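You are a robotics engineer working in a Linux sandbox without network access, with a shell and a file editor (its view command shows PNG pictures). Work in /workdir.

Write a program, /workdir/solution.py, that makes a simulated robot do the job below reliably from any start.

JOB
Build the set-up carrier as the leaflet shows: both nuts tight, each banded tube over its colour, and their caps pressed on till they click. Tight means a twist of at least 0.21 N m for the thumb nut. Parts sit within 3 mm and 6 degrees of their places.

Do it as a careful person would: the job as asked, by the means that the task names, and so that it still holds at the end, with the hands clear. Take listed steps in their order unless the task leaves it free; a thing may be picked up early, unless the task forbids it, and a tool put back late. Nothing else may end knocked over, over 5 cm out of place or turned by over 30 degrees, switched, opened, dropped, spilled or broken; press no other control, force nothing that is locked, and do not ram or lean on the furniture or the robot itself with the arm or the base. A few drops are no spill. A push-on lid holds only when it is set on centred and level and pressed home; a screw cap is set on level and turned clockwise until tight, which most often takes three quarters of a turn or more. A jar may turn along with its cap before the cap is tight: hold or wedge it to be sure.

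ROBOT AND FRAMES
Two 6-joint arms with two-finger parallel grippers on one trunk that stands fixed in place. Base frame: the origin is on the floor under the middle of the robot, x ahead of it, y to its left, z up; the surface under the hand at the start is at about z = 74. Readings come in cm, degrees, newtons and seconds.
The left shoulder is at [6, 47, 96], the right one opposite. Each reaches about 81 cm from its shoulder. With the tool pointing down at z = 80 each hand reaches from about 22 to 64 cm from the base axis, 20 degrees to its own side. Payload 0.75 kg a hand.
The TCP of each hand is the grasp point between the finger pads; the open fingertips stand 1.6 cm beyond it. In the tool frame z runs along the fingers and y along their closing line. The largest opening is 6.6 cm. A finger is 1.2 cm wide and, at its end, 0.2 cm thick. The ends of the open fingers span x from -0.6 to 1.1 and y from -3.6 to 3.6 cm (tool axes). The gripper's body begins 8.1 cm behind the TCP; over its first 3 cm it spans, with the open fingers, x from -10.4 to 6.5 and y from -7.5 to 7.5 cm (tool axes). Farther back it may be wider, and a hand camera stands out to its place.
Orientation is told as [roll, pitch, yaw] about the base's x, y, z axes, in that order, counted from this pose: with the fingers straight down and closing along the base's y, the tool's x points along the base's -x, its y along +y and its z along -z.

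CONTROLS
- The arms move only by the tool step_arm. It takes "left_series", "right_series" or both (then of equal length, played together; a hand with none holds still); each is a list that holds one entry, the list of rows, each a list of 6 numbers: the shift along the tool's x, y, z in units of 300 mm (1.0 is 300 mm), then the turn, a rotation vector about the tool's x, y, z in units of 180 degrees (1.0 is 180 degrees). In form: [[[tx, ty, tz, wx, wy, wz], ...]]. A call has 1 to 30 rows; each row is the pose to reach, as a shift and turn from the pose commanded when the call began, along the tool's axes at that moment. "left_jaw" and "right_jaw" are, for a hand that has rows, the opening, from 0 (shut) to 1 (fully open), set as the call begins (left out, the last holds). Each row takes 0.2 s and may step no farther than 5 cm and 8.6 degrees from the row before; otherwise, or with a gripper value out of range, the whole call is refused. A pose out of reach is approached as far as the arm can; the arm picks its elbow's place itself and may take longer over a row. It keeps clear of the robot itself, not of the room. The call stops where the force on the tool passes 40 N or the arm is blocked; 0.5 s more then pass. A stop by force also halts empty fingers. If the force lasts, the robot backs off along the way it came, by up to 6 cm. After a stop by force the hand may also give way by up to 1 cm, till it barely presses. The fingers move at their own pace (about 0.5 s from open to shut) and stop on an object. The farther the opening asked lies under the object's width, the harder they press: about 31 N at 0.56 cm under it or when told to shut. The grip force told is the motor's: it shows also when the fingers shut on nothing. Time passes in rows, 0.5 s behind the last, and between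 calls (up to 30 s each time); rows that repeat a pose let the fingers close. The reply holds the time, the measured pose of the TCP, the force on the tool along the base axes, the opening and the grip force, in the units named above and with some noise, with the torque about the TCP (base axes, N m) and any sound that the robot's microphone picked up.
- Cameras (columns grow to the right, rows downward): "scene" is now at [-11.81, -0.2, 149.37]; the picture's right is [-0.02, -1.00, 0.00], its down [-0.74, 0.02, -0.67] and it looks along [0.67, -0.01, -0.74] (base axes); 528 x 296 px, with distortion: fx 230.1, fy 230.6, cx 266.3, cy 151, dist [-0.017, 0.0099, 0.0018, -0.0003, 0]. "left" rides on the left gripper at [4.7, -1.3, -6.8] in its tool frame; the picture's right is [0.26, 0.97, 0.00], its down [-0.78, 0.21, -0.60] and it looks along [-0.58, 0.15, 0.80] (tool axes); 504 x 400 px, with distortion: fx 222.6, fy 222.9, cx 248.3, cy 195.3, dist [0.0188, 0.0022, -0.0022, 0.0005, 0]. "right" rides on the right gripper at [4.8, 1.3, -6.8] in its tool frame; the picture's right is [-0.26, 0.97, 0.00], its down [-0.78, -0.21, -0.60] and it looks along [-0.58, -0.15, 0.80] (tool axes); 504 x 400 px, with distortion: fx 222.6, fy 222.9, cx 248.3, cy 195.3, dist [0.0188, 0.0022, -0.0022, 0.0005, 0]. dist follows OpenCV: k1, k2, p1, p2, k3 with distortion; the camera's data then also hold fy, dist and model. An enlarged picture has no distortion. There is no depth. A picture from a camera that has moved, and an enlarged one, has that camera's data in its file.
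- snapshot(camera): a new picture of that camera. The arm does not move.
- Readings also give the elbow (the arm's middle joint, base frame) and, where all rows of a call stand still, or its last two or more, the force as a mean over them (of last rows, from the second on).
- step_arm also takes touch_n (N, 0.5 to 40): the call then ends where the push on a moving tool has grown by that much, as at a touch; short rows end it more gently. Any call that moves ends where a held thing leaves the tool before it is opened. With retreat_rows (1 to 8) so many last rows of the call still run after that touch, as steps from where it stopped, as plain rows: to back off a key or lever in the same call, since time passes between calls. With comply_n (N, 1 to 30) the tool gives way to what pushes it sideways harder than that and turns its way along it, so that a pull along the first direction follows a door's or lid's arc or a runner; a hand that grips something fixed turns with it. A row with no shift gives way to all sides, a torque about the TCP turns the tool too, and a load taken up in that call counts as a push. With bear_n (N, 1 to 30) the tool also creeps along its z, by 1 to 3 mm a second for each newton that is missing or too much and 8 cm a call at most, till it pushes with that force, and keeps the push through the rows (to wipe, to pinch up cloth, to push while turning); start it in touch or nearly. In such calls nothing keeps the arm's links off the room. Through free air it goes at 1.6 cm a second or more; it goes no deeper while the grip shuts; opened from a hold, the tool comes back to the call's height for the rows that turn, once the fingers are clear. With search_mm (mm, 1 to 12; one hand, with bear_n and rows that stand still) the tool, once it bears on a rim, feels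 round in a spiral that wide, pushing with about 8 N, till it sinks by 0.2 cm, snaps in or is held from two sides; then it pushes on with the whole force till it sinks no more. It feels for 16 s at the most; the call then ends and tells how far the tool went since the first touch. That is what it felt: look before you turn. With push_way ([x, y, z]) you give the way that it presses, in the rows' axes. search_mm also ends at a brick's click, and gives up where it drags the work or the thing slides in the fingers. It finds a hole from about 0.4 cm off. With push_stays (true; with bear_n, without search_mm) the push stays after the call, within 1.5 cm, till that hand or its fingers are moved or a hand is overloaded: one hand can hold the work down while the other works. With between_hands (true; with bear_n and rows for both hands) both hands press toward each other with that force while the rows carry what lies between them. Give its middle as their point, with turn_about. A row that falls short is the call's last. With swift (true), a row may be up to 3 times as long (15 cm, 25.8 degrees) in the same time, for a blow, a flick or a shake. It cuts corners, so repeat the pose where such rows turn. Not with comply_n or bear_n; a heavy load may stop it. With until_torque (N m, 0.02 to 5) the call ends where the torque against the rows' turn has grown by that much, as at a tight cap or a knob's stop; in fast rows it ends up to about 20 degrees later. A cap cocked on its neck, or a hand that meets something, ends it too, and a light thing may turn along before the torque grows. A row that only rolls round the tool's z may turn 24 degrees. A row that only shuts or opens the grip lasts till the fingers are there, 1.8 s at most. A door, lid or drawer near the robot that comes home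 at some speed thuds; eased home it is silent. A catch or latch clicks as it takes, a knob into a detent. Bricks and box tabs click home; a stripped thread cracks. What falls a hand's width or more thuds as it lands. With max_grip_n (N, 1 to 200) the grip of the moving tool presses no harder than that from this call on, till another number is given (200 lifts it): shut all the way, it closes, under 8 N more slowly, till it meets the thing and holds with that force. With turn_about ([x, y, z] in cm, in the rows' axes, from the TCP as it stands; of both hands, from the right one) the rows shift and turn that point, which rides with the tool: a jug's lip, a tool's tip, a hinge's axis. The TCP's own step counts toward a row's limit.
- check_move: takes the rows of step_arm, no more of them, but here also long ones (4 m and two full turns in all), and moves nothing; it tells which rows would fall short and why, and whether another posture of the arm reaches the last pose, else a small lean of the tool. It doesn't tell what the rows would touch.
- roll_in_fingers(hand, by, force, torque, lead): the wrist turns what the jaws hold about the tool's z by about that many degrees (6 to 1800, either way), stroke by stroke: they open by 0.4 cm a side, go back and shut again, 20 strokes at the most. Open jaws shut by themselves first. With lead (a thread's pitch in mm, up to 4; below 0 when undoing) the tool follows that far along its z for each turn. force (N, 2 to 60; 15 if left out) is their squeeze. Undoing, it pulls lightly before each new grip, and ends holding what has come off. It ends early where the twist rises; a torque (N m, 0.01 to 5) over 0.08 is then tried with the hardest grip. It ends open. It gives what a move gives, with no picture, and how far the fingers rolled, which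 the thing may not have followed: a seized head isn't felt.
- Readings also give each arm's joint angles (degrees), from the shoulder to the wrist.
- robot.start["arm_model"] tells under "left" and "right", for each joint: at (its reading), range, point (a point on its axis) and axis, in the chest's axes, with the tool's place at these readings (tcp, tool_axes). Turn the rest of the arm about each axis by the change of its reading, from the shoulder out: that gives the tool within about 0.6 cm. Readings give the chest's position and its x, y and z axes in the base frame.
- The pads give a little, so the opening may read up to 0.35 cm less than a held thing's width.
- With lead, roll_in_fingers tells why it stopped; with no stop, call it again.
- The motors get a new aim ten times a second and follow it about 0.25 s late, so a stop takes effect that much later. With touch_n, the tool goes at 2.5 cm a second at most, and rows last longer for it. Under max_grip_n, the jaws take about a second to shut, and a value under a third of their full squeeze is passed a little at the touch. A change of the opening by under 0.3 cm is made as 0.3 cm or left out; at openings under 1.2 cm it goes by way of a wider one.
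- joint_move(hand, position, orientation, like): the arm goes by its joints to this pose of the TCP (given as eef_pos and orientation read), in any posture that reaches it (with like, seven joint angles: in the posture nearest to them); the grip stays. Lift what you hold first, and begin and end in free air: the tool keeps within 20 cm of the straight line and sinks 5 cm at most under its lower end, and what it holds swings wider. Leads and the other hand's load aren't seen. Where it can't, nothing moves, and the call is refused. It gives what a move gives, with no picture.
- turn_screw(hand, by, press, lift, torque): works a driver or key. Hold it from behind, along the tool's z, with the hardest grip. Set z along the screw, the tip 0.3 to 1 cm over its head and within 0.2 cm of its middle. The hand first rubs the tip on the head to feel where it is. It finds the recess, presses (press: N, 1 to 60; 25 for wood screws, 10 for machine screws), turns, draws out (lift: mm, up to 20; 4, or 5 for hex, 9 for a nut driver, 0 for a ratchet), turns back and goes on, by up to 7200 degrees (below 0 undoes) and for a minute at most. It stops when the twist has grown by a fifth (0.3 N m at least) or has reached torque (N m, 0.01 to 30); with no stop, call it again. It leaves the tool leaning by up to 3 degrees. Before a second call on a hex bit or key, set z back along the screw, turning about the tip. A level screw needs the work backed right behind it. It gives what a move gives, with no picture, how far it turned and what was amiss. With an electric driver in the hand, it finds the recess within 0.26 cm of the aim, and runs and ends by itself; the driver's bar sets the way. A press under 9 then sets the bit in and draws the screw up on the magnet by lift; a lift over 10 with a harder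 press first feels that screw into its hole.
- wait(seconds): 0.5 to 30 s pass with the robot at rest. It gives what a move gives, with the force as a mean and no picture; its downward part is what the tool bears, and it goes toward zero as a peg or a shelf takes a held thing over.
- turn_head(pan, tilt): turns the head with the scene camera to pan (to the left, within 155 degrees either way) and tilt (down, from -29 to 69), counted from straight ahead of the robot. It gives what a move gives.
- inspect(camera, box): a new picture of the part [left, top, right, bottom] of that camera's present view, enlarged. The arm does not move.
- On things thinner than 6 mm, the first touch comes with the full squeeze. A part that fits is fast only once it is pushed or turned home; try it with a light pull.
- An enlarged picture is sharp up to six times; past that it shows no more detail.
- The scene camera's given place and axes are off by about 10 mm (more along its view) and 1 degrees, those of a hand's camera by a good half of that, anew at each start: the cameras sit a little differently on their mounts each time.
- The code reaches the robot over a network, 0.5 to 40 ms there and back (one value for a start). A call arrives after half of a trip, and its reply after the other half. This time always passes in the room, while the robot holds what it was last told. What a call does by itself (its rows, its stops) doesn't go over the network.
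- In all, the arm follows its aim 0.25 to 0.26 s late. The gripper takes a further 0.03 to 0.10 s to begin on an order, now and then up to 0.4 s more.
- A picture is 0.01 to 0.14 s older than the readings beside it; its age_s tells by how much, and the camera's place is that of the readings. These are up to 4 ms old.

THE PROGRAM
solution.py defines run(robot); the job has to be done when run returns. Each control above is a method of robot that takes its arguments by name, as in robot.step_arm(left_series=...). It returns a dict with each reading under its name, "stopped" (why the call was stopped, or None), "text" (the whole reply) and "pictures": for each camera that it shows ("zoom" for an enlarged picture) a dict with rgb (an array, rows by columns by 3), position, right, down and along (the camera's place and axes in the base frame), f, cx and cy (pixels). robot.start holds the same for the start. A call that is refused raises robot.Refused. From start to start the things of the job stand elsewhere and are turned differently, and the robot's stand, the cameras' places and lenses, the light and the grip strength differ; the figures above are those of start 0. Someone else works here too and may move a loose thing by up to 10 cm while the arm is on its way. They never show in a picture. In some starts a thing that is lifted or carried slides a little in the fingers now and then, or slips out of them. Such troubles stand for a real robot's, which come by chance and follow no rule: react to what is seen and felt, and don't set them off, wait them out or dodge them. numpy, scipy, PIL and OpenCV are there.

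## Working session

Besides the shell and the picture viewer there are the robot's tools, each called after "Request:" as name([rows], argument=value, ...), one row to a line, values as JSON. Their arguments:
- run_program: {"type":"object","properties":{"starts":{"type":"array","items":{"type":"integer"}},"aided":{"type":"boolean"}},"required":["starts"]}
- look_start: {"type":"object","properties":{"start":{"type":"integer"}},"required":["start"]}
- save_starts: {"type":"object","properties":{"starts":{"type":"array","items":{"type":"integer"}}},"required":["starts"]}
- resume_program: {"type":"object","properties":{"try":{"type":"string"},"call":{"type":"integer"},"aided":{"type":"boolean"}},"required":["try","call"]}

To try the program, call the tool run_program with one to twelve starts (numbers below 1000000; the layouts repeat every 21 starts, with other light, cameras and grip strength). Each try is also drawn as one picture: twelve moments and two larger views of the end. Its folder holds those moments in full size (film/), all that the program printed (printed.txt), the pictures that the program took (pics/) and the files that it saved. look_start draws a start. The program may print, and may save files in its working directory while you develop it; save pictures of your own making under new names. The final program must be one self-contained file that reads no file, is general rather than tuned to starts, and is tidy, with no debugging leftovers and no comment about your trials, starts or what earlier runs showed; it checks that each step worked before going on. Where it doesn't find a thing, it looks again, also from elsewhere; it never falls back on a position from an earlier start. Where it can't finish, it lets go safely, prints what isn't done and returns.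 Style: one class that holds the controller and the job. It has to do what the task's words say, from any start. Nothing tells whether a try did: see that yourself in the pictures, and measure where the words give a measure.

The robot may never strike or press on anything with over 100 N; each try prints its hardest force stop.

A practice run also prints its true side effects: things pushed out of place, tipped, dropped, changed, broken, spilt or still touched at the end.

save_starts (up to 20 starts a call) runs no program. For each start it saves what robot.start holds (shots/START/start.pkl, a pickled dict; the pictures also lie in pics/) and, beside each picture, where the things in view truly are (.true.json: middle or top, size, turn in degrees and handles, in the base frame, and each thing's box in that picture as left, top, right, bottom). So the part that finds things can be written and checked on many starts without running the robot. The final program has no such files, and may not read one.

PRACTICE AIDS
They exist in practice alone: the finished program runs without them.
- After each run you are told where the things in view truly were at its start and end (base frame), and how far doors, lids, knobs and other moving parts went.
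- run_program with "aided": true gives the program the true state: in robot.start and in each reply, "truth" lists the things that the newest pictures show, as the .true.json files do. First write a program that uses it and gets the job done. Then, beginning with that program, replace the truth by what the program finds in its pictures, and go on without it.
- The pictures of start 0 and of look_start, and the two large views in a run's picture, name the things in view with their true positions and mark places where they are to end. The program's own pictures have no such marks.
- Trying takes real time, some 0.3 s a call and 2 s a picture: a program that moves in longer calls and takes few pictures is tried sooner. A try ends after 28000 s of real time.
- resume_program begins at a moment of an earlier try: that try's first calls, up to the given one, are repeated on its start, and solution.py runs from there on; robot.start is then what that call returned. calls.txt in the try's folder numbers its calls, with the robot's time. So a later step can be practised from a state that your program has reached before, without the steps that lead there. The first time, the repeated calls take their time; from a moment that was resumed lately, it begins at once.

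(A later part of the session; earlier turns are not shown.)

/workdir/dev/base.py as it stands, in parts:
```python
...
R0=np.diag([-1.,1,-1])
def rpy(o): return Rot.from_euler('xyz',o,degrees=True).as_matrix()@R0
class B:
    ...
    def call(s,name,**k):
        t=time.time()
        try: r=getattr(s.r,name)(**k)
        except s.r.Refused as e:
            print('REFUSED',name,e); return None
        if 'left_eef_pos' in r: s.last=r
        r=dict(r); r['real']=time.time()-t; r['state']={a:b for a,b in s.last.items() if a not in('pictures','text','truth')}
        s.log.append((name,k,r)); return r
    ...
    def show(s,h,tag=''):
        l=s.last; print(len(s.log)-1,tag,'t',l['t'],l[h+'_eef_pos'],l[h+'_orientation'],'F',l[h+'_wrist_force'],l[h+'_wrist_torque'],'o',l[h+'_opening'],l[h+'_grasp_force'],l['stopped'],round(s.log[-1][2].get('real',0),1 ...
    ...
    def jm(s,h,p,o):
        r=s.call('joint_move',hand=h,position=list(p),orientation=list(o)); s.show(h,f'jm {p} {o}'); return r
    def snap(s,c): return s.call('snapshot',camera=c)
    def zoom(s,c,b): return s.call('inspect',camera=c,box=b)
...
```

View /workdir/v/a.png

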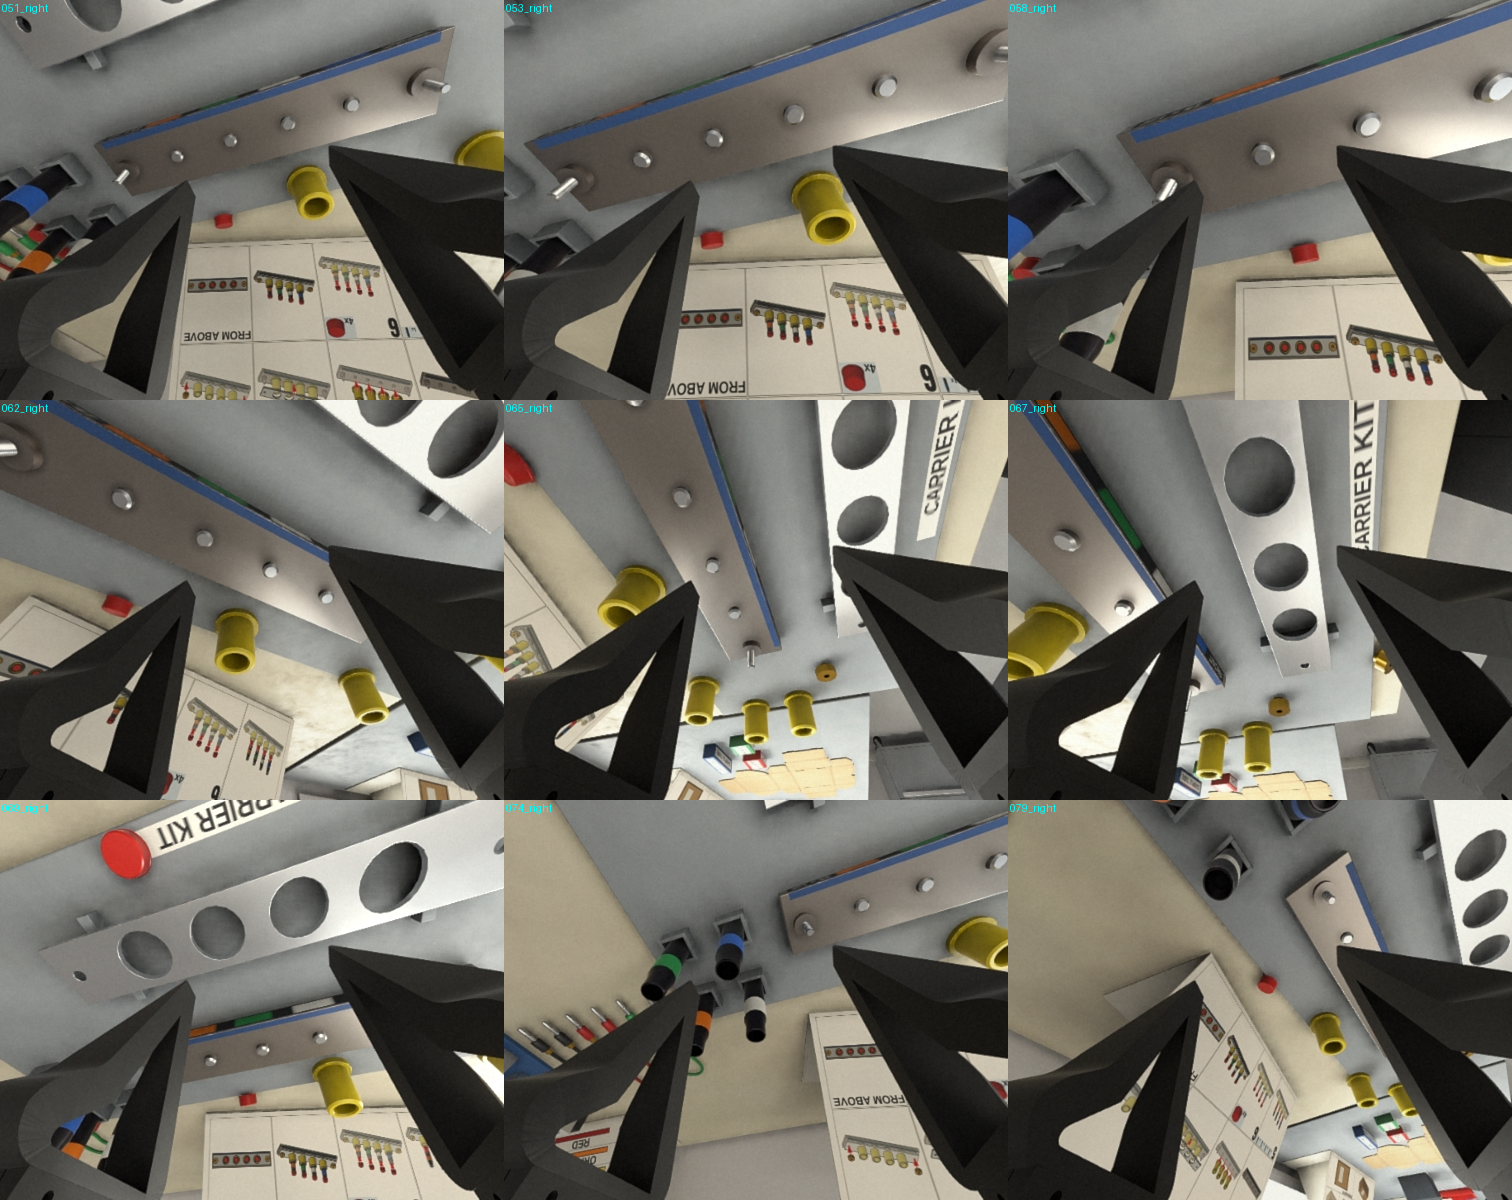

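View /workdir/v/b.png

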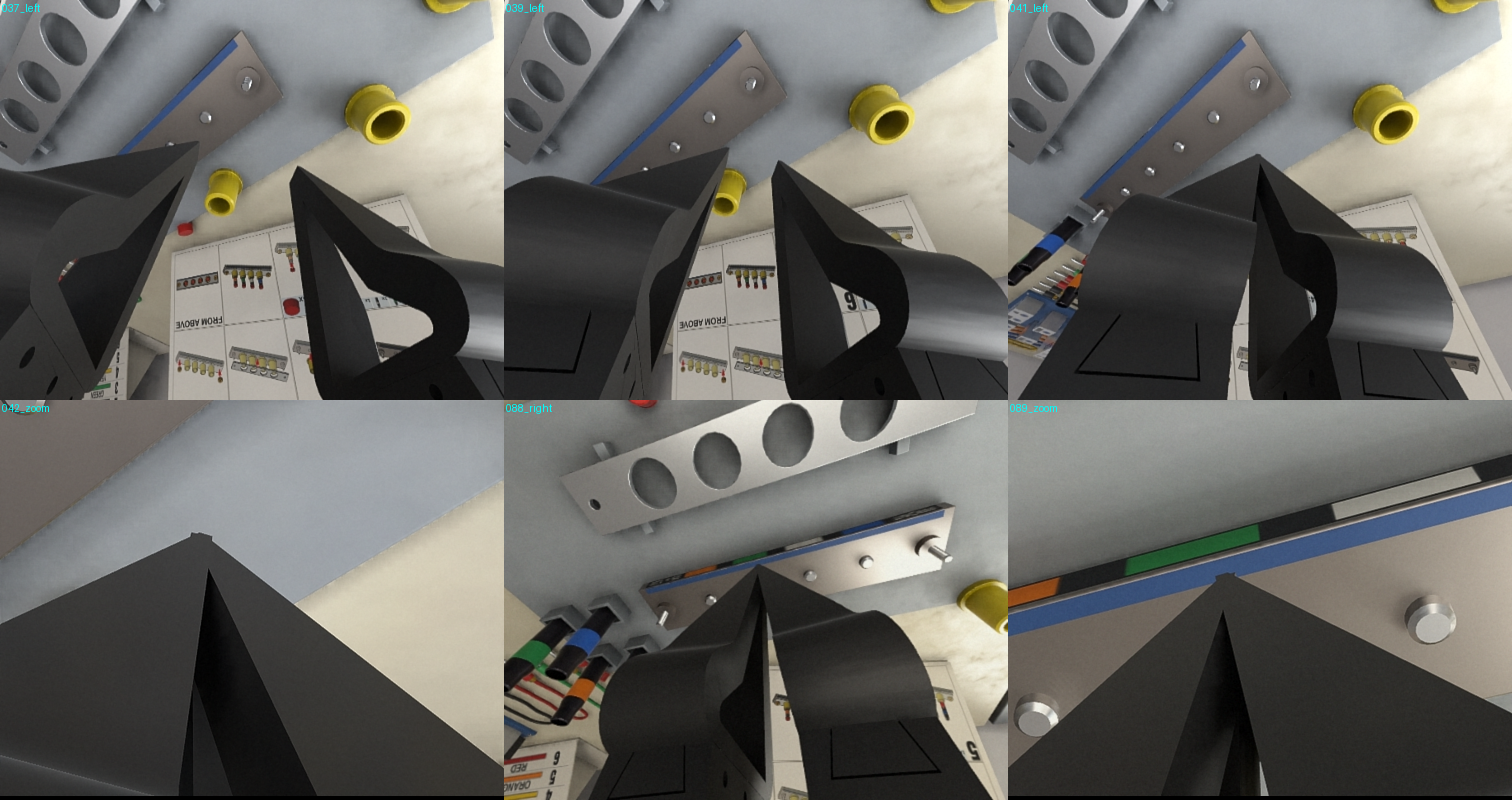

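```bash
cd /workdir; cat > dev/geo.py <<'E'
import numpy as np, cv2, pickle
from scipy.spatial.transform import Rotation as Rot
from scipy.optimize import least_squares
def rv(w): return cv2.Rodrigues(np.asarray(w,float))[0]
class View:
    def __init__(s,p):
        s.rgb=p['rgb']; s.f=p['f']; s.fy=p.get('fy',p['f']); s.cx=p['cx']; s.cy=p['cy']
        s.dist=np.array(p.get('dist',np.zeros(5)),float); s.pos=np.array(p['position'],float)
        U,_,Vt=np.linalg.svd(np.stack([p['right'],p['down'],p['along']],1)); s.R=U@Vt
        s.pos0=s.pos.copy(); s.R0=s.R.copy(); s.h,s.w=s.rgb.shape[:2]
        a=cv2.GaussianBlur(s.rgb.astype(np.float32),(0,0),0.7)
        y=a.mean(2); s.img=np.dstack([y,1.5*(a[...,0]-a[...,1]),1.5*(a[...,2]-(a[...,0]+a[...,1])/2)])
    def proj(s,P,pos=None,R=None):
        c=(P-(s.pos if pos is None else pos))@(s.R if R is None else R)
        z=np.maximum(c[...,2],0.5); x=c[...,0]/z; y=c[...,1]/z
        k1,k2,p1,p2,_=s.dist; r=np.minimum(x*x+y*y,4); g=1+k1*r+k2*r*r
        return np.stack([s.f*(x*g+2*p1*x*y+p2*(r+2*x*x))+s.cx,s.fy*(y*g+p1*(r+2*y*y)+2*p2*x*y)+s.cy],-1)
    def ray(s,uv):
        K=np.array([[s.f,0,s.cx],[0,s.fy,s.cy],[0,0,1]])
        n=cv2.undistortPoints(np.array(uv,float).reshape(-1,1,2),K,s.dist).reshape(-1,2)
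        return np.c_[n,np.ones(len(n))]@s.R.T
    def onz(s,uv,z):
        d=s.ray(uv); return s.pos+d*((z-s.pos[2])/d[:,2])[:,None]
    def edges(s,uv,n,rng):
        t=np.arange(-rng-1,rng+1.01,0.5); g=(uv[:,None]+n[:,None]*t[None,:,None]).astype(np.float32)
        pr=cv2.remap(s.img,g[...,0],g[...,1],cv2.INTER_CUBIC,borderMode=cv2.BORDER_REPLICATE)
        d=np.linalg.norm(pr[:,2:]-pr[:,:-2],axis=2); t=t[1:-1]
        pk=np.zeros_like(d); pk[:,1:-1]=d[:,1:-1]*((d[:,1:-1]>=d[:,:-2])&(d[:,1:-1]>d[:,2:]))
        sc=np.sqrt(pk)*np.exp(-0.5*(t/(0.7*rng))**2); k=np.clip(sc.argmax(1),1,len(t)-2); i=np.arange(len(k))
        a,b,c=d[i,k-1],d[i,k],d[i,k+1]
        return t[k]+0.25*(a-c)/np.minimum(a-2*b+c,-1e-6),pk[i,k]
def line(a,b,step=0.5,n=None):
    a=np.array(a,float);b=np.array(b,float); n=n or max(2,int(np.linalg.norm(b-a)/step)); t=(np.arange(n)+.5)/n
    return np.c_[a+(b-a)*t[:,None],np.tile((b-a)/np.linalg.norm(b-a),(n,1))]
def rect(x0,x1,y0,y1,z,nx,ny):
    return np.vstack([line((x0,y0,z),(x1,y0,z),n=nx),line((x1,y0,z),(x1,y1,z),n=ny),line((x1,y1,z),(x0,y1,z),n=nx),line((x0,y1,z),(x0,y0,z),n=ny)])
def circ(x,y,z,r,n):
    a=np.arange(n)*2*np.pi/n; return np.c_[x+r*np.cos(a),y+r*np.sin(a),z+0*a,-np.sin(a),np.cos(a),0*a]
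def draw(v,M,sc=2,col=(255,0,255),im=None):
    if im is None: im=cv2.resize(v.rgb,None,fx=sc,fy=sc,interpolation=cv2.INTER_CUBIC)
    ok=(M[:,:3]-v.pos)@v.R[:,2]>1
    for u in v.proj(M[ok,:3]):
        if abs(u).max()<3000: cv2.circle(im,tuple(np.round(((u+.5)*sc-.5)*8).astype(int)),7,col,-1,cv2.LINE_AA,3)
    return im
def save(ims,f,cols):
    h=max(i.shape[0] for i in ims);w=max(i.shape[1] for i in ims); rows=-(-len(ims)//cols); M=np.zeros((rows*h,cols*w,3),np.uint8)
    for k,i in enumerate(ims): M[k//cols*h:k//cols*h+i.shape[0],k%cols*w:k%cols*w+i.shape[1]]=i if i.ndim==3 else i[...,None]
    cv2.imwrite(f,M[...,::-1])
def normals(v,M,pos=None,R=None):
    uv=v.proj(M[:,:3],pos,R); t=v.proj(M[:,:3]+.01*M[:,3:6],pos,R)-uv; t/=np.linalg.norm(t,axis=1)[:,None]+1e-12
    return uv,np.c_[t[:,1],-t[:,0]]
def usable(v,M,uv):
    ok=((M[:,:3]-v.pos)@v.R[:,2]>2)&(uv[:,0]>3)&(uv[:,0]<v.w-4)&(uv[:,1]>3)&(uv[:,1]<v.h-4)
    if hasattr(v,'mask'):
        i=np.clip(np.round(uv),0,[v.w-1,v.h-1]).astype(int); ok&=~v.mask[i[:,1],i[:,0]]
    return ok
def align(v,M,rngs=(8,6,4,3,2,2),sp=1.5,sr=0.08):
    for rng in rngs:
        uv,n=normals(v,M); ok=usable(v,M,uv); P=M[ok,:3]; uv=uv[ok]; n=n[ok]
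        if len(P)<10: return 0,0,0
        t,st=v.edges(uv,n,rng); q=uv+n*t[:,None]; w0=np.clip((st-1.5)/4,0,1)
        for it in range(4):
            u0=v.proj(P); r=((q-u0)*n).sum(1)
            J=np.stack([((v.proj(P,v.pos+e[:3]*1e-3,rv(e[3:]*1e-3)@v.R)-u0)*n).sum(1)/1e-3 for e in np.eye(6)],1)
            w=w0/(1+(r/(0.25*rng))**2)**2
            L=np.diag([1/sp**2]*3+[1/sr**2]*3)*rng**2; d=np.r_[v.pos0-v.pos,Rot.from_matrix(v.R0@v.R.T).as_rotvec()]
            x=np.linalg.solve(J.T@(J*w[:,None])+L,J.T@(w*r)+L@d); v.pos=v.pos+x[:3]; v.R=rv(x[3:])@v.R
    good=w0*(abs(r)<0.7); v.H=J.T@(J*w[:,None])
    return good.sum(),len(P),np.sqrt((w*r*r).sum()/w.sum())
def search(v,M,tries=60,sr=0.05,sp=0.7):
    rs=np.random.RandomState(0); best=(-1,)
    for k in range(tries):
        if k<tries*0.6: v.pos=v.pos0+rs.randn(3)*sp*(k>0); v.R=rv(rs.randn(3)*sr*(k>0))@v.R0
        else: v.pos=best[1]+rs.randn(3)*.3; v.R=rv(rs.randn(3)*.015)@best[2]
        g=align(v,M,(14,10,7,4,2))
        if g[0]>best[0]: best=(g[0],v.pos,v.R)
    v.pos,v.R=best[1:]; return align(v,M,(3,2,2))
def fingers(v):
    g=cv2.GaussianBlur(v.rgb,(0,0),1).max(2); m=(g<72).astype(np.uint8); m=cv2.morphologyEx(m,cv2.MORPH_OPEN,np.ones((5,5)))
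    n,l=cv2.connectedComponents(m); k=np.unique(l[-3:]); v.mask=cv2.dilate(np.isin(l,k[k>0]).astype(np.uint8),np.ones((11,11)))>0
E
cat > dev/fit1.py <<'E'
from geo import *
G=dict(cz=76.5,cx0=-3.5,cx1=3.5,cy=17.5,s0=-3.3,s1=-2.7,sy=16.5,pz=77.2,pr=0.5,pitch=6.2,hr=2.1,sh=0.5,px=-13.5,bx0=-21.5,bx1=11.5,bz=74.9,by=35,pw=2.8,lx0=-20.8,lx1=-19,ly=7.5,kz=77.2,kr=1.2,c0=0.)
def model(g):
    L=[rect(g['cx0'],g['cx1'],-g['cy'],g['cy'],g['cz'],10,50),rect(g['s0'],g['s1'],-g['sy'],g['sy'],g['cz']+.02,2,50),rect(g['bx0'],g['bx1'],-g['by'],g['by'],g['bz'],30,60),
       rect(g['px']-g['pw'],g['px']+g['pw'],-17,17,76.9,8,40),rect(g['lx0'],g['lx1'],-g['ly'],g['ly'],74.92,3,20)]
    for k in (-1.5,-.5,.5,1.5): L+=[circ(g['c0'],k*g['pitch'],g['pz'],g['pr'],10),circ(g['px'],k*g['pitch'],76.9,g['hr'],24)]
    for k in (-2.5,2.5): L+=[circ(g['px'],k*g['pitch'],76.9,g['sh'],8),circ(g['c0'],k*g['pitch'],g['kz'],g['kr'],12)]
    M=np.vstack(L); M[:,:2]+=[49,-6]; return M
if __name__=='__main__':
    log=pickle.load(open('../runs/005_start0/log.pkl','rb')); V=[]; ims=[]
    for i,(n,k,r) in enumerate(log):
        if n=='snapshot' and r['state'][k['camera']+'_opening']>6 and i not in (11,13,15,17,49):
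            v=View(r['pictures'][k['camera']]); fingers(v); g=search(v,model(G)); v.i=i; v.state=r['state']; v.hand=k['camera']
            print(i,k['camera'],np.round(g,2),(v.pos-v.pos0).round(2),Rot.from_matrix(v.R@v.R0.T).as_rotvec(degrees=True).round(2)); V.append(v); ims.append(draw(v,model(G),1.5))
    pickle.dump(V,open('V1.pkl','wb')); save([ims[k] for k in(3,13,14,17,19,22)],'../v/a.png',2)
E
cd dev; time python3 fit1.py
```

```text
3 left [2.2646e+02 3.9500e+02 2.3000e-01] [-0.07  0.71  1.14] [-3.29  3.29  0.24]
5 left [2.2088e+02 3.9800e+02 2.4000e-01] [0.12 0.7  1.01] [-2.82  3.41 -0.72]
7 left [2.1993e+02 3.9400e+02 2.5000e-01] [0.16 0.65 1.72] [-3.71  2.59 -0.69]
9 left [1.6633e+02 3.1800e+02 2.4000e-01] [0.26 0.61 0.97] [-2.68  3.92 -0.55]
19 left [2.1868e+02 3.9100e+02 2.7000e-01] [0.19 0.93 0.48] [-3.17  3.5   0.39]
21 left [2.3255e+02 3.7900e+02 2.8000e-01] [0.18 0.89 0.86] [-3.02  3.69  0.31]
23 left [2.2064e+02 3.6800e+02 2.7000e-01] [0.13 0.88 0.87] [-3.02  3.66  0.29]
25 left [118.11 249.     0.3 ] [-0.17  0.1   0.82] [-2.8   2.32  1.14]
27 left [1.6059e+02 3.4700e+02 2.6000e-01] [-0.23  0.17  1.08] [-2.73  2.94  2.91]
29 left [1.9034e+02 3.1500e+02 2.5000e-01] [0.51 1.17 0.7 ] [-4.32  2.64 -0.66]
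31 left [1.9735e+02 3.0300e+02 2.8000e-01] [0.56 1.13 0.69] [-3.98  3.26 -0.85]
40 left [1.856e+02 2.970e+02 2.700e-01] [0.61 1.1  0.79] [-4.07  3.12 -0.93]
43 right [2.6901e+02 4.0400e+02 2.3000e-01] [-0.76 -0.24  0.83] [ 1.16  0.72 -1.66]
45 right [2.0132e+02 3.4700e+02 2.8000e-01] [0.3  0.14 0.71] [ 0.31  3.14 -1.85]
47 right [132.33 251.     0.28] [-0.43  0.01  0.11] [-0.1   1.19 -2.02]
51 right [ 78.42 162.     0.25] [-1.05  0.32 -0.35] [ 0.93 -2.03 -1.9 ]
53 right [1.4917e+02 2.9100e+02 2.8000e-01] [-0.37  0.12  0.16] [-0.15  1.34 -1.88]
55 right [1.5037e+02 2.7200e+02 2.2000e-01] [-0.23 -0.8   0.52] [ 0.87  1.58 -1.59]
57 right [2.4056e+02 4.4900e+02 2.6000e-01] [ 0.27 -0.93  0.7 ] [ 0.4   0.92 -1.58]
59 right [2.4719e+02 3.7300e+02 2.7000e-01] [ 0.36 -0.96  0.71] [ 0.26  1.63 -1.89]
61 right [2.6052e+02 3.8900e+02 2.6000e-01] [-0.55 -0.21  0.92] [ 0.78  1.73 -1.88]
63 right [2.957e+02 4.710e+02 2.600e-01] [-0.22  0.12  0.98] [ 1.5   1.63 -1.59]
65 right [138.88 200.     0.22] [-0.25  0.4   0.33] [-0.16  1.26 -2.12]
67 right [160.47 216.     0.26] [-0.93 -0.14  0.68] [ 0.92  0.46 -2.2 ]
69 right [2.1368e+02 5.1200e+02 2.6000e-01] [ 0.18 -1.04  0.56] [ 0.68  1.13 -1.68]
71 right [2.7742e+02 4.0400e+02 2.5000e-01] [-0.83 -0.26  0.83] [ 1.04  0.78 -1.66]
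80 right [2.6807e+02 3.9800e+02 2.5000e-01] [-0.83 -0.28  0.82] [ 1.06  0.71 -1.66]
real	0m20.014s
user	0m19.723s
sys	0m0.409s
```

View /workdir/v/a.png

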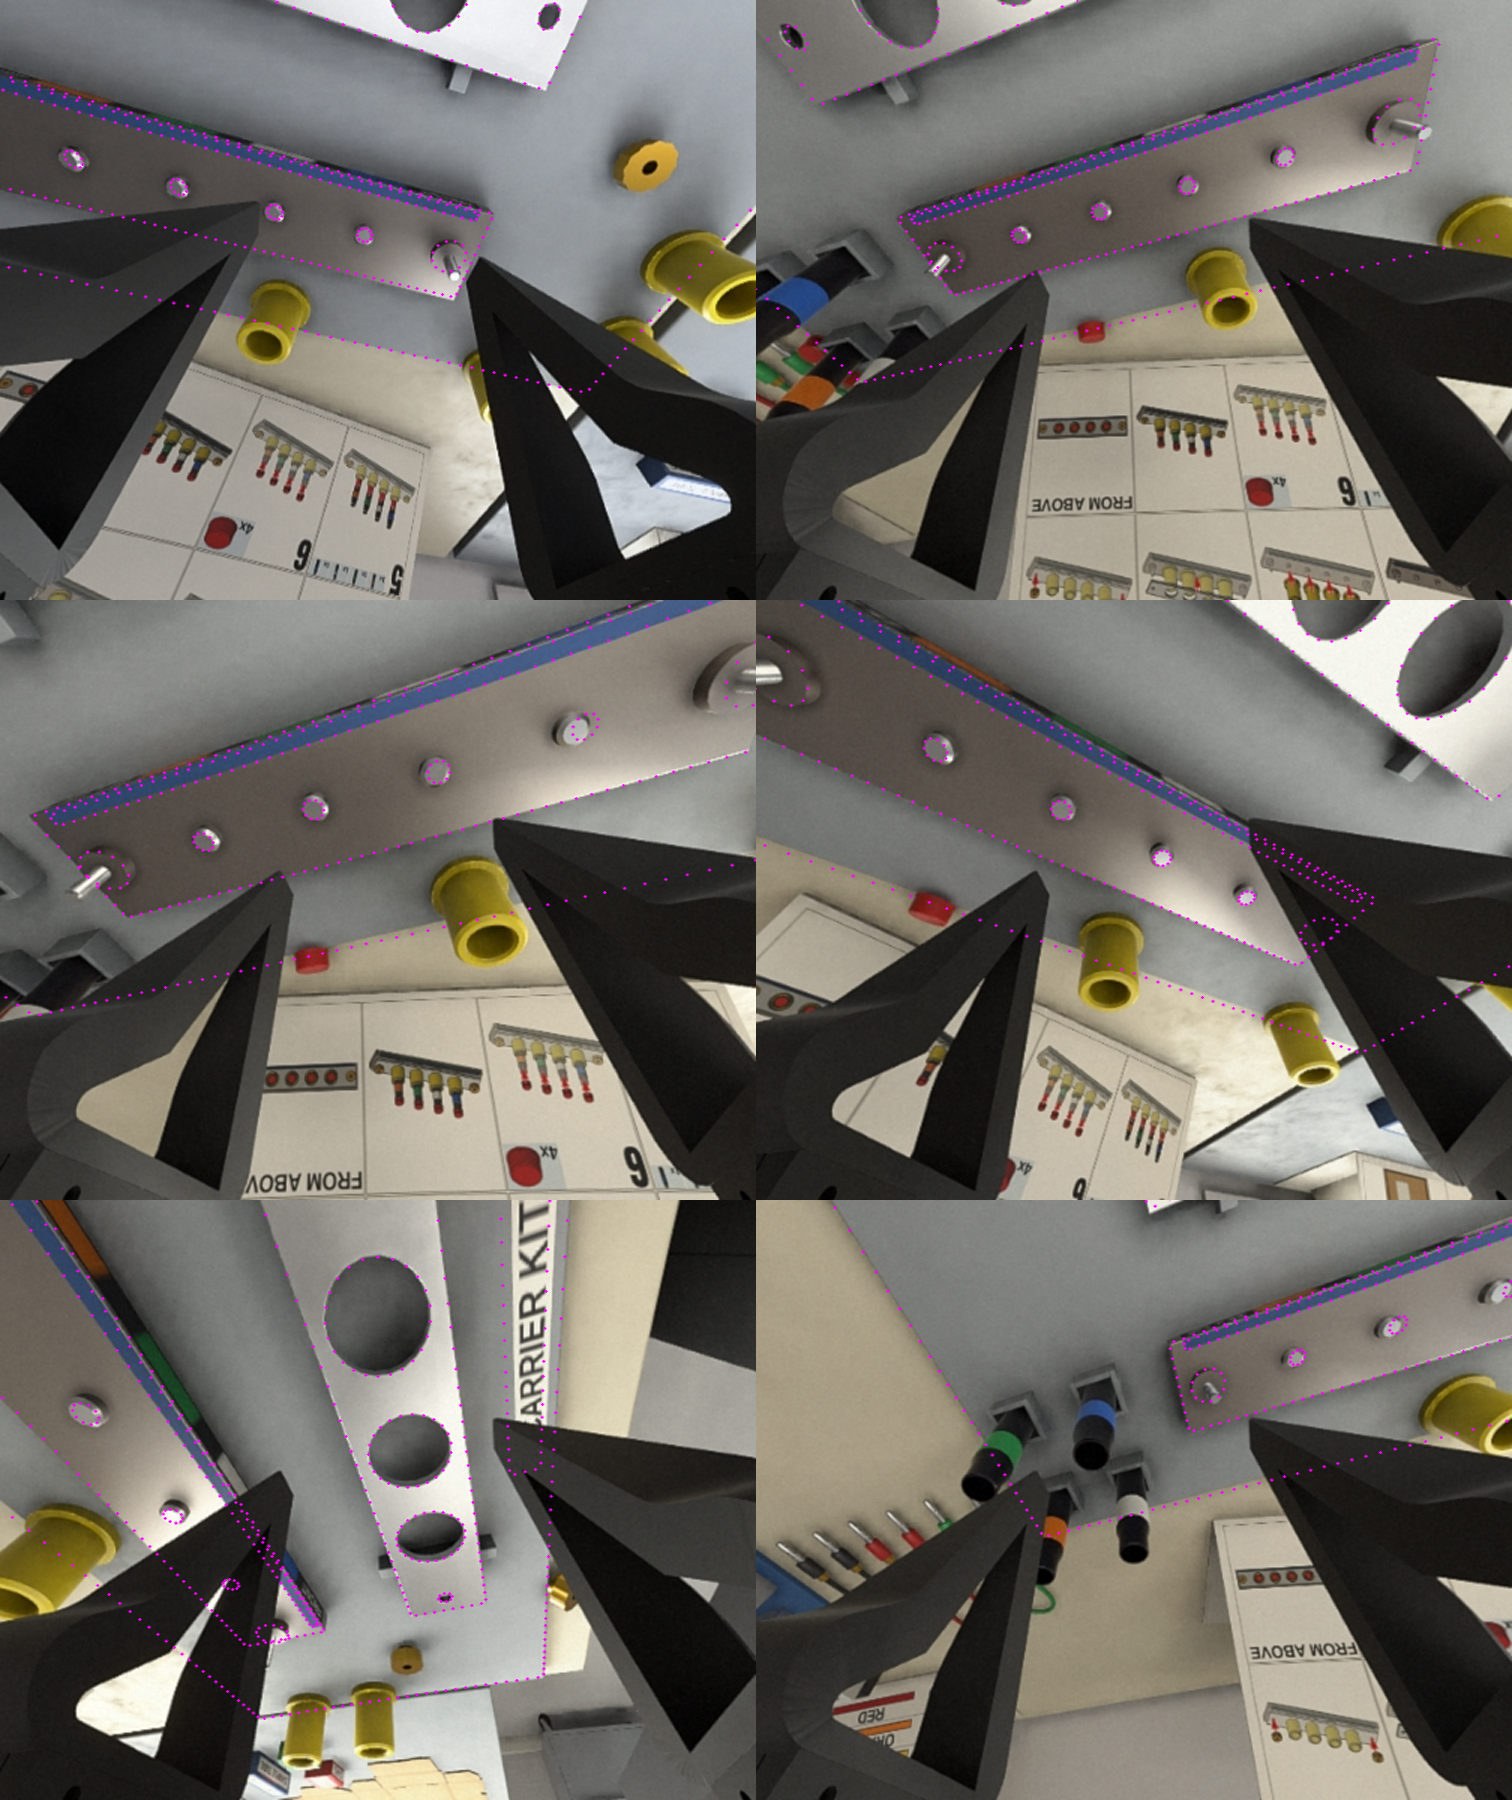

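```bash
cd /workdir/dev; cat > fit2.py <<'E'
from fit1 import *
np.set_printoptions(suppress=True,linewidth=200)
def bundle(V,G,model,keys,rngs=(6,5,4,4,3,3,2,2,2,2)):
    for rng in rngs:
        M=model(G); dM=[(model({**G,k:G[k]+1e-3})-M)[:,:3] for k in keys]; H=np.eye(len(keys))*10; b=np.zeros(len(keys))
        for v in V:
            if align(v,M,(rng+1,rng))[0]<30: continue
            uv,n=normals(v,M); ok=usable(v,M,uv); P=M[ok,:3]; uv=uv[ok]; n=n[ok]; r,st=v.edges(uv,n,rng); w=np.clip((st-1.5)/4,0,1)/(1+(r/(0.4*rng))**2)**2
            J=np.stack([((v.proj(P,v.pos+e[:3]*1e-3,rv(e[3:]*1e-3)@v.R)-uv)*n).sum(1)/1e-3 for e in np.eye(6)],1)
            K=np.stack([((v.proj(P+d[ok])-uv)*n).sum(1)/1e-3 for d in dM],1)
            K=K-J@np.linalg.solve(J.T@(J*w[:,None]),J.T@(K*w[:,None])); H+=K.T@(K*w[:,None]); b+=K.T@(w*r)
        x=np.linalg.solve(H,b)
        for k,d in zip(keys,x): G[k]+=d*1.3
    print({k:round(float(G[k]),3) for k in keys})
if __name__=='__main__':
    V=pickle.load(open('V1.pkl','rb')); G.update(lx0=-20.4,lx1=-18.6,cz=76.3,s0=-3.2,s1=-2.4,kz=77.2,pz=76.9,pr=.45,cx0=-3.6,cx1=3.6)
    keys=[k for k in G if k not in('px','bz','by')]
    for i in range(3): bundle(V,G,model,keys)
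    ims=[]
    for v in V:
        g=search(v,model(G)); print(v.i,v.hand,np.round(g,2),(v.pos-v.pos0).round(2),Rot.from_matrix(v.R@v.R0.T).as_rotvec(degrees=True).round(2))
    bundle(V,G,model,keys)
    pickle.dump(V,open('V1.pkl','wb')); save([draw(V[k],model(G),1.5)[:400] for k in(14,15,17,19)],'../v/a.png',2)
E
time python3 fit2.py
```

```text
{'cz': 76.671, 'cx0': -3.576, 'cx1': 3.589, 'cy': 17.49, 's0': -3.581, 's1': -2.815, 'sy': 16.536, 'pz': 77.196, 'pr': 0.665, 'pitch': 6.201, 'hr': 2.07, 'sh': 0.467, 'bx0': -21.409, 'bx1': 11.427, 'pw': 2.783, 'lx0': -20.41, 'lx1': -18.554, 'ly': 7.47, 'kz': 77.548, 'kr': 1.187, 'c0': -0.008}
{'cz': 76.673, 'cx0': -3.575, 'cx1': 3.592, 'cy': 17.493, 's0': -3.58, 's1': -2.816, 'sy': 16.546, 'pz': 77.215, 'pr': 0.675, 'pitch': 6.201, 'hr': 2.07, 'sh': 0.467, 'bx0': -21.408, 'bx1': 11.438, 'pw': 2.782, 'lx0': -20.501, 'lx1': -18.554, 'ly': 7.473, 'kz': 77.551, 'kr': 1.186, 'c0': -0.008}
{'cz': 76.671, 'cx0': -3.575, 'cx1': 3.592, 'cy': 17.493, 's0': -3.58, 's1': -2.816, 'sy': 16.546, 'pz': 77.214, 'pr': 0.675, 'pitch': 6.201, 'hr': 2.069, 'sh': 0.467, 'bx0': -21.412, 'bx1': 11.434, 'pw': 2.782, 'lx0': -20.66, 'lx1': -18.539, 'ly': 7.555, 'kz': 77.55, 'kr': 1.186, 'c0': -0.009}
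3 left [328.52 395.     0.19] [-0.12  0.68  1.09] [-3.21  3.24  0.22]
5 left [327.82 395.     0.18] [0.1  0.69 1.  ] [-2.79  3.44 -0.74]
7 left [324.56 391.     0.19] [0.13 0.64 1.71] [-3.7   2.62 -0.73]
9 left [256.36 318.     0.2 ] [0.13 0.67 0.85] [-2.67  3.67 -0.55]
19 left [327.54 391.     0.22] [0.24 0.91 0.64] [-3.01  3.85  0.46]
21 left [315.62 376.     0.23] [0.2  0.85 0.87] [-2.91  3.77  0.43]
23 left [312.53 369.     0.21] [0.16 0.84 0.87] [-2.94  3.76  0.42]
25 left [194.79 252.     0.24] [-0.17  0.58  1.09] [-3.8   2.7   1.15]
27 left [203.12 348.     0.2 ] [-0.12  0.19  1.05] [-2.71  3.04  2.8 ]
29 left [250.5  315.     0.24] [0.3  1.07 0.69] [-4.28  2.38 -0.63]
31 left [258.18 305.     0.25] [0.3  1.04 0.64] [-3.9   2.92 -0.74]
40 left [257.29 299.     0.25] [0.32 1.   0.75] [-3.96  2.73 -0.85]
43 right [357.06 400.     0.2 ] [-0.77 -0.18  0.76] [ 1.01  0.75 -1.68]
45 right [288.35 348.     0.22] [-0.8  -0.28  0.71] [ 1.05  0.62 -1.5 ]
47 right [191.88 258.     0.24] [-0.78 -0.25  0.73] [ 1.06  0.63 -1.51]
51 right [128.98 165.     0.21] [-0.8  -0.17  0.69] [ 0.98  0.47 -1.83]
53 right [222.71 296.     0.25] [-0.8  -0.22  0.69] [ 0.94  0.51 -1.47]
55 right [224.16 268.     0.22] [-0.47 -0.81  0.68] [ 0.82  0.78 -1.61]
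57 right [325.45 448.     0.22] [ 0.15 -0.96  0.58] [ 0.56  0.72 -1.65]
59 right [311.06 373.     0.23] [ 0.15 -0.95  0.6 ] [ 0.39  0.81 -1.86]
61 right [330.94 389.     0.21] [-0.82 -0.19  0.71] [ 0.85  0.72 -1.87]
63 right [392.86 467.     0.22] [-0.69  0.28  0.76] [ 1.07  0.52 -1.65]
65 right [182.58 207.     0.19] [-0.74 -0.27  0.66] [ 1.2   0.53 -1.71]
67 right [186.17 218.     0.2 ] [-0.85 -0.11  0.67] [ 0.81  0.51 -2.04]
69 right [271.36 513.     0.25] [-0.15 -0.96  0.49] [ 0.88  0.56 -1.53]
71 right [381.45 408.     0.22] [-0.83 -0.25  0.76] [ 1.01  0.74 -1.7 ]
80 right [372.04 405.     0.23] [-0.81 -0.25  0.76] [ 1.    0.71 -1.69]
{'cz': 76.672, 'cx0': -3.575, 'cx1': 3.591, 'cy': 17.492, 's0': -3.58, 's1': -2.816, 'sy': 16.547, 'pz': 77.214, 'pr': 0.675, 'pitch': 6.201, 'hr': 2.07, 'sh': 0.468, 'bx0': -21.411, 'bx1': 11.433, 'pw': 2.782, 'lx0': -20.662, 'lx1': -18.543, 'ly': 7.533, 'kz': 77.549, 'kr': 1.186, 'c0': -0.008}
real	0m25.943s
user	0m25.867s
sys	0m0.264s
```

View /workdir/v/a.png

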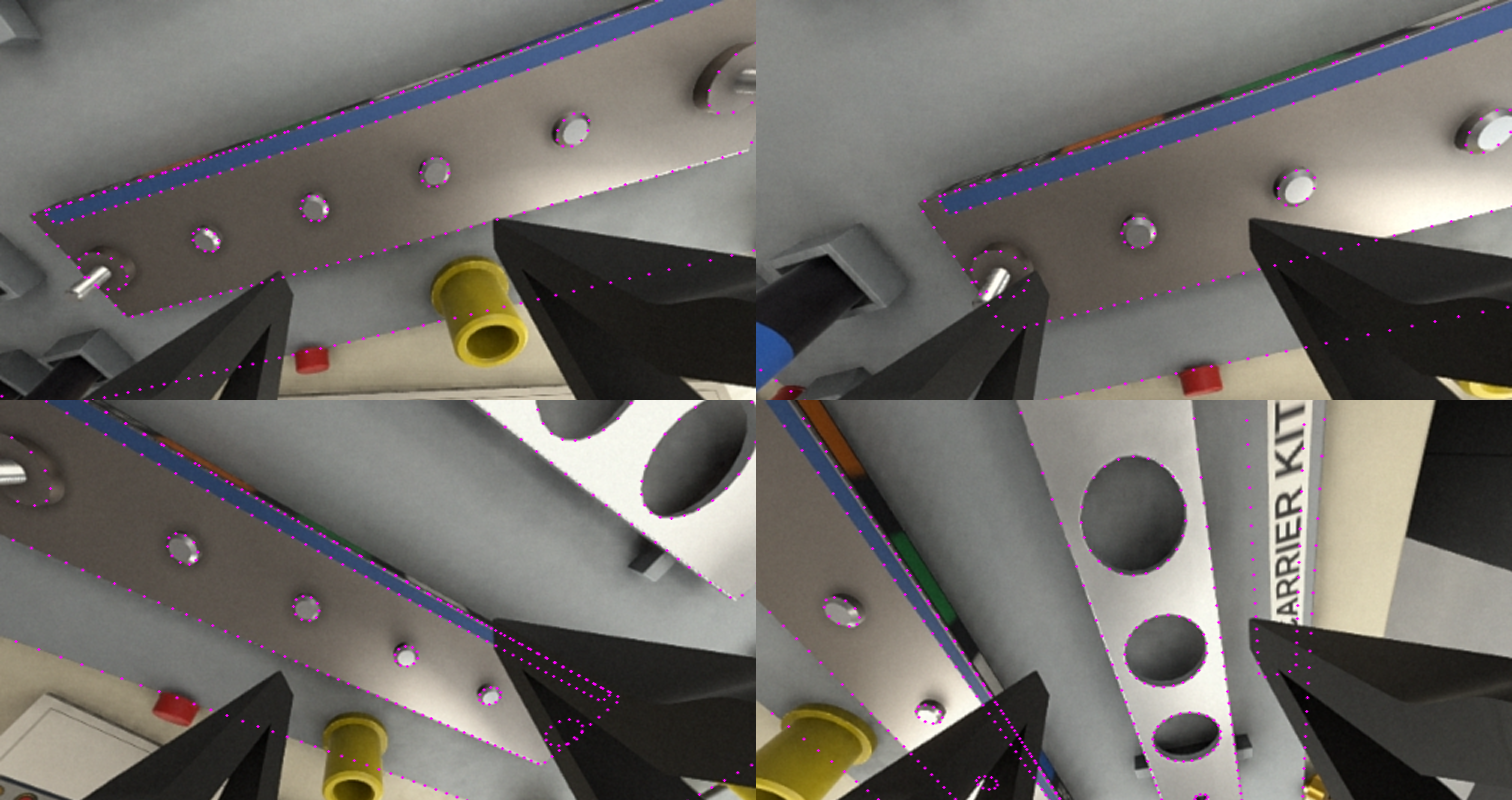

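```bash
cd /workdir; cat >> dev/base.py <<'E'
def nat(h,p,tilt,dyaw=0):
    sy=47 if h=='left' else -47
    yaw=np.degrees(np.arctan2(p[1]-sy,p[0]-6))+dyaw
    return [0,-float(tilt),float(yaw)]
class C(B):
    def jm(s,h,p,o):
        r=B.jm(s,h,p,o); s.__dict__.setdefault('cmd',{})[h]=(np.array(p,float),rpy(o)); return r
    def go(s,h,p,R,jaw=None,step=3,hold=0,n=1,**k):
        p0,Rc=s.cmd[h]; p=np.array(p,float); d=Rc.T@(p-p0); w=Rot.from_matrix(Rc.T@R).as_rotvec(degrees=True)
        n=max(n,int(np.ceil(max(np.linalg.norm(d)/step,np.linalg.norm(w)/7))))
        rows=[list(d*i/n/30)+list(w*i/n/180) for i in list(range(1,n+1))+[n]*hold]
        k[h+'_series']=[[[float(x) for x in r] for r in rows]]
        if jaw is not None: k[h+'_jaw']=jaw
        r=s.call('step_arm',**k); s.cmd[h]=(p,R); r['cmd']=(p,R); r['hand']=h; return r
E
cat > dev/e2.py <<'E'
def run(robot):
    b=C(robot); rs=np.random.RandomState(1)
    try:
        b.jm('right',[30,-55,100],[0,0,0]); b.jm('left',[30,55,100],[0,0,0])
        b.call('turn_head',pan=0,tilt=52); b.snap('scene'); b.zoom('scene',[126,75,406,231]); b.zoom('scene',[126,105,286,195]); b.zoom('scene',[246,105,406,195])
        for h,sg in(('left',1),('right',-1)):
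            p0=np.array([44,6*sg,92.]); o=nat(h,p0,22); b.jm(h,list(map(float,p0)),o); b.snap(h)
            if h=='left':
                b.zoom('scene',[200,100,306,160])
            b.call('wait',seconds=2); b.show(h)
            for k in range(24):
                b.go(h,p0+rs.randn(3)*0.4,Rot.from_rotvec(rs.randn(3)*0.5*(k>12),degrees=True).as_matrix()@rpy(o)); b.show(h,b.cmd[h][0].round(2)); b.snap(h)
            for k in range(14):
                p=np.array([rs.uniform(32,54),sg*rs.uniform(5,25),rs.uniform(92,96)]); d=np.hypot(p[0]-6,47-abs(p[1]))
                t=max(np.degrees(np.arcsin(np.clip((d-54)/20,0,1))),rs.uniform(-5,25))
                b.go(h,p,rpy(nat(h,p,t,rs.uniform(-25,25)))); b.show(h,p.round(2)); b.snap(h)
            b.jm(h,[30,55*sg,100],[0,0,0])
    finally: b.save()
E
cat dev/base.py dev/e2.py > solution.py
```

```text
(no output)
```

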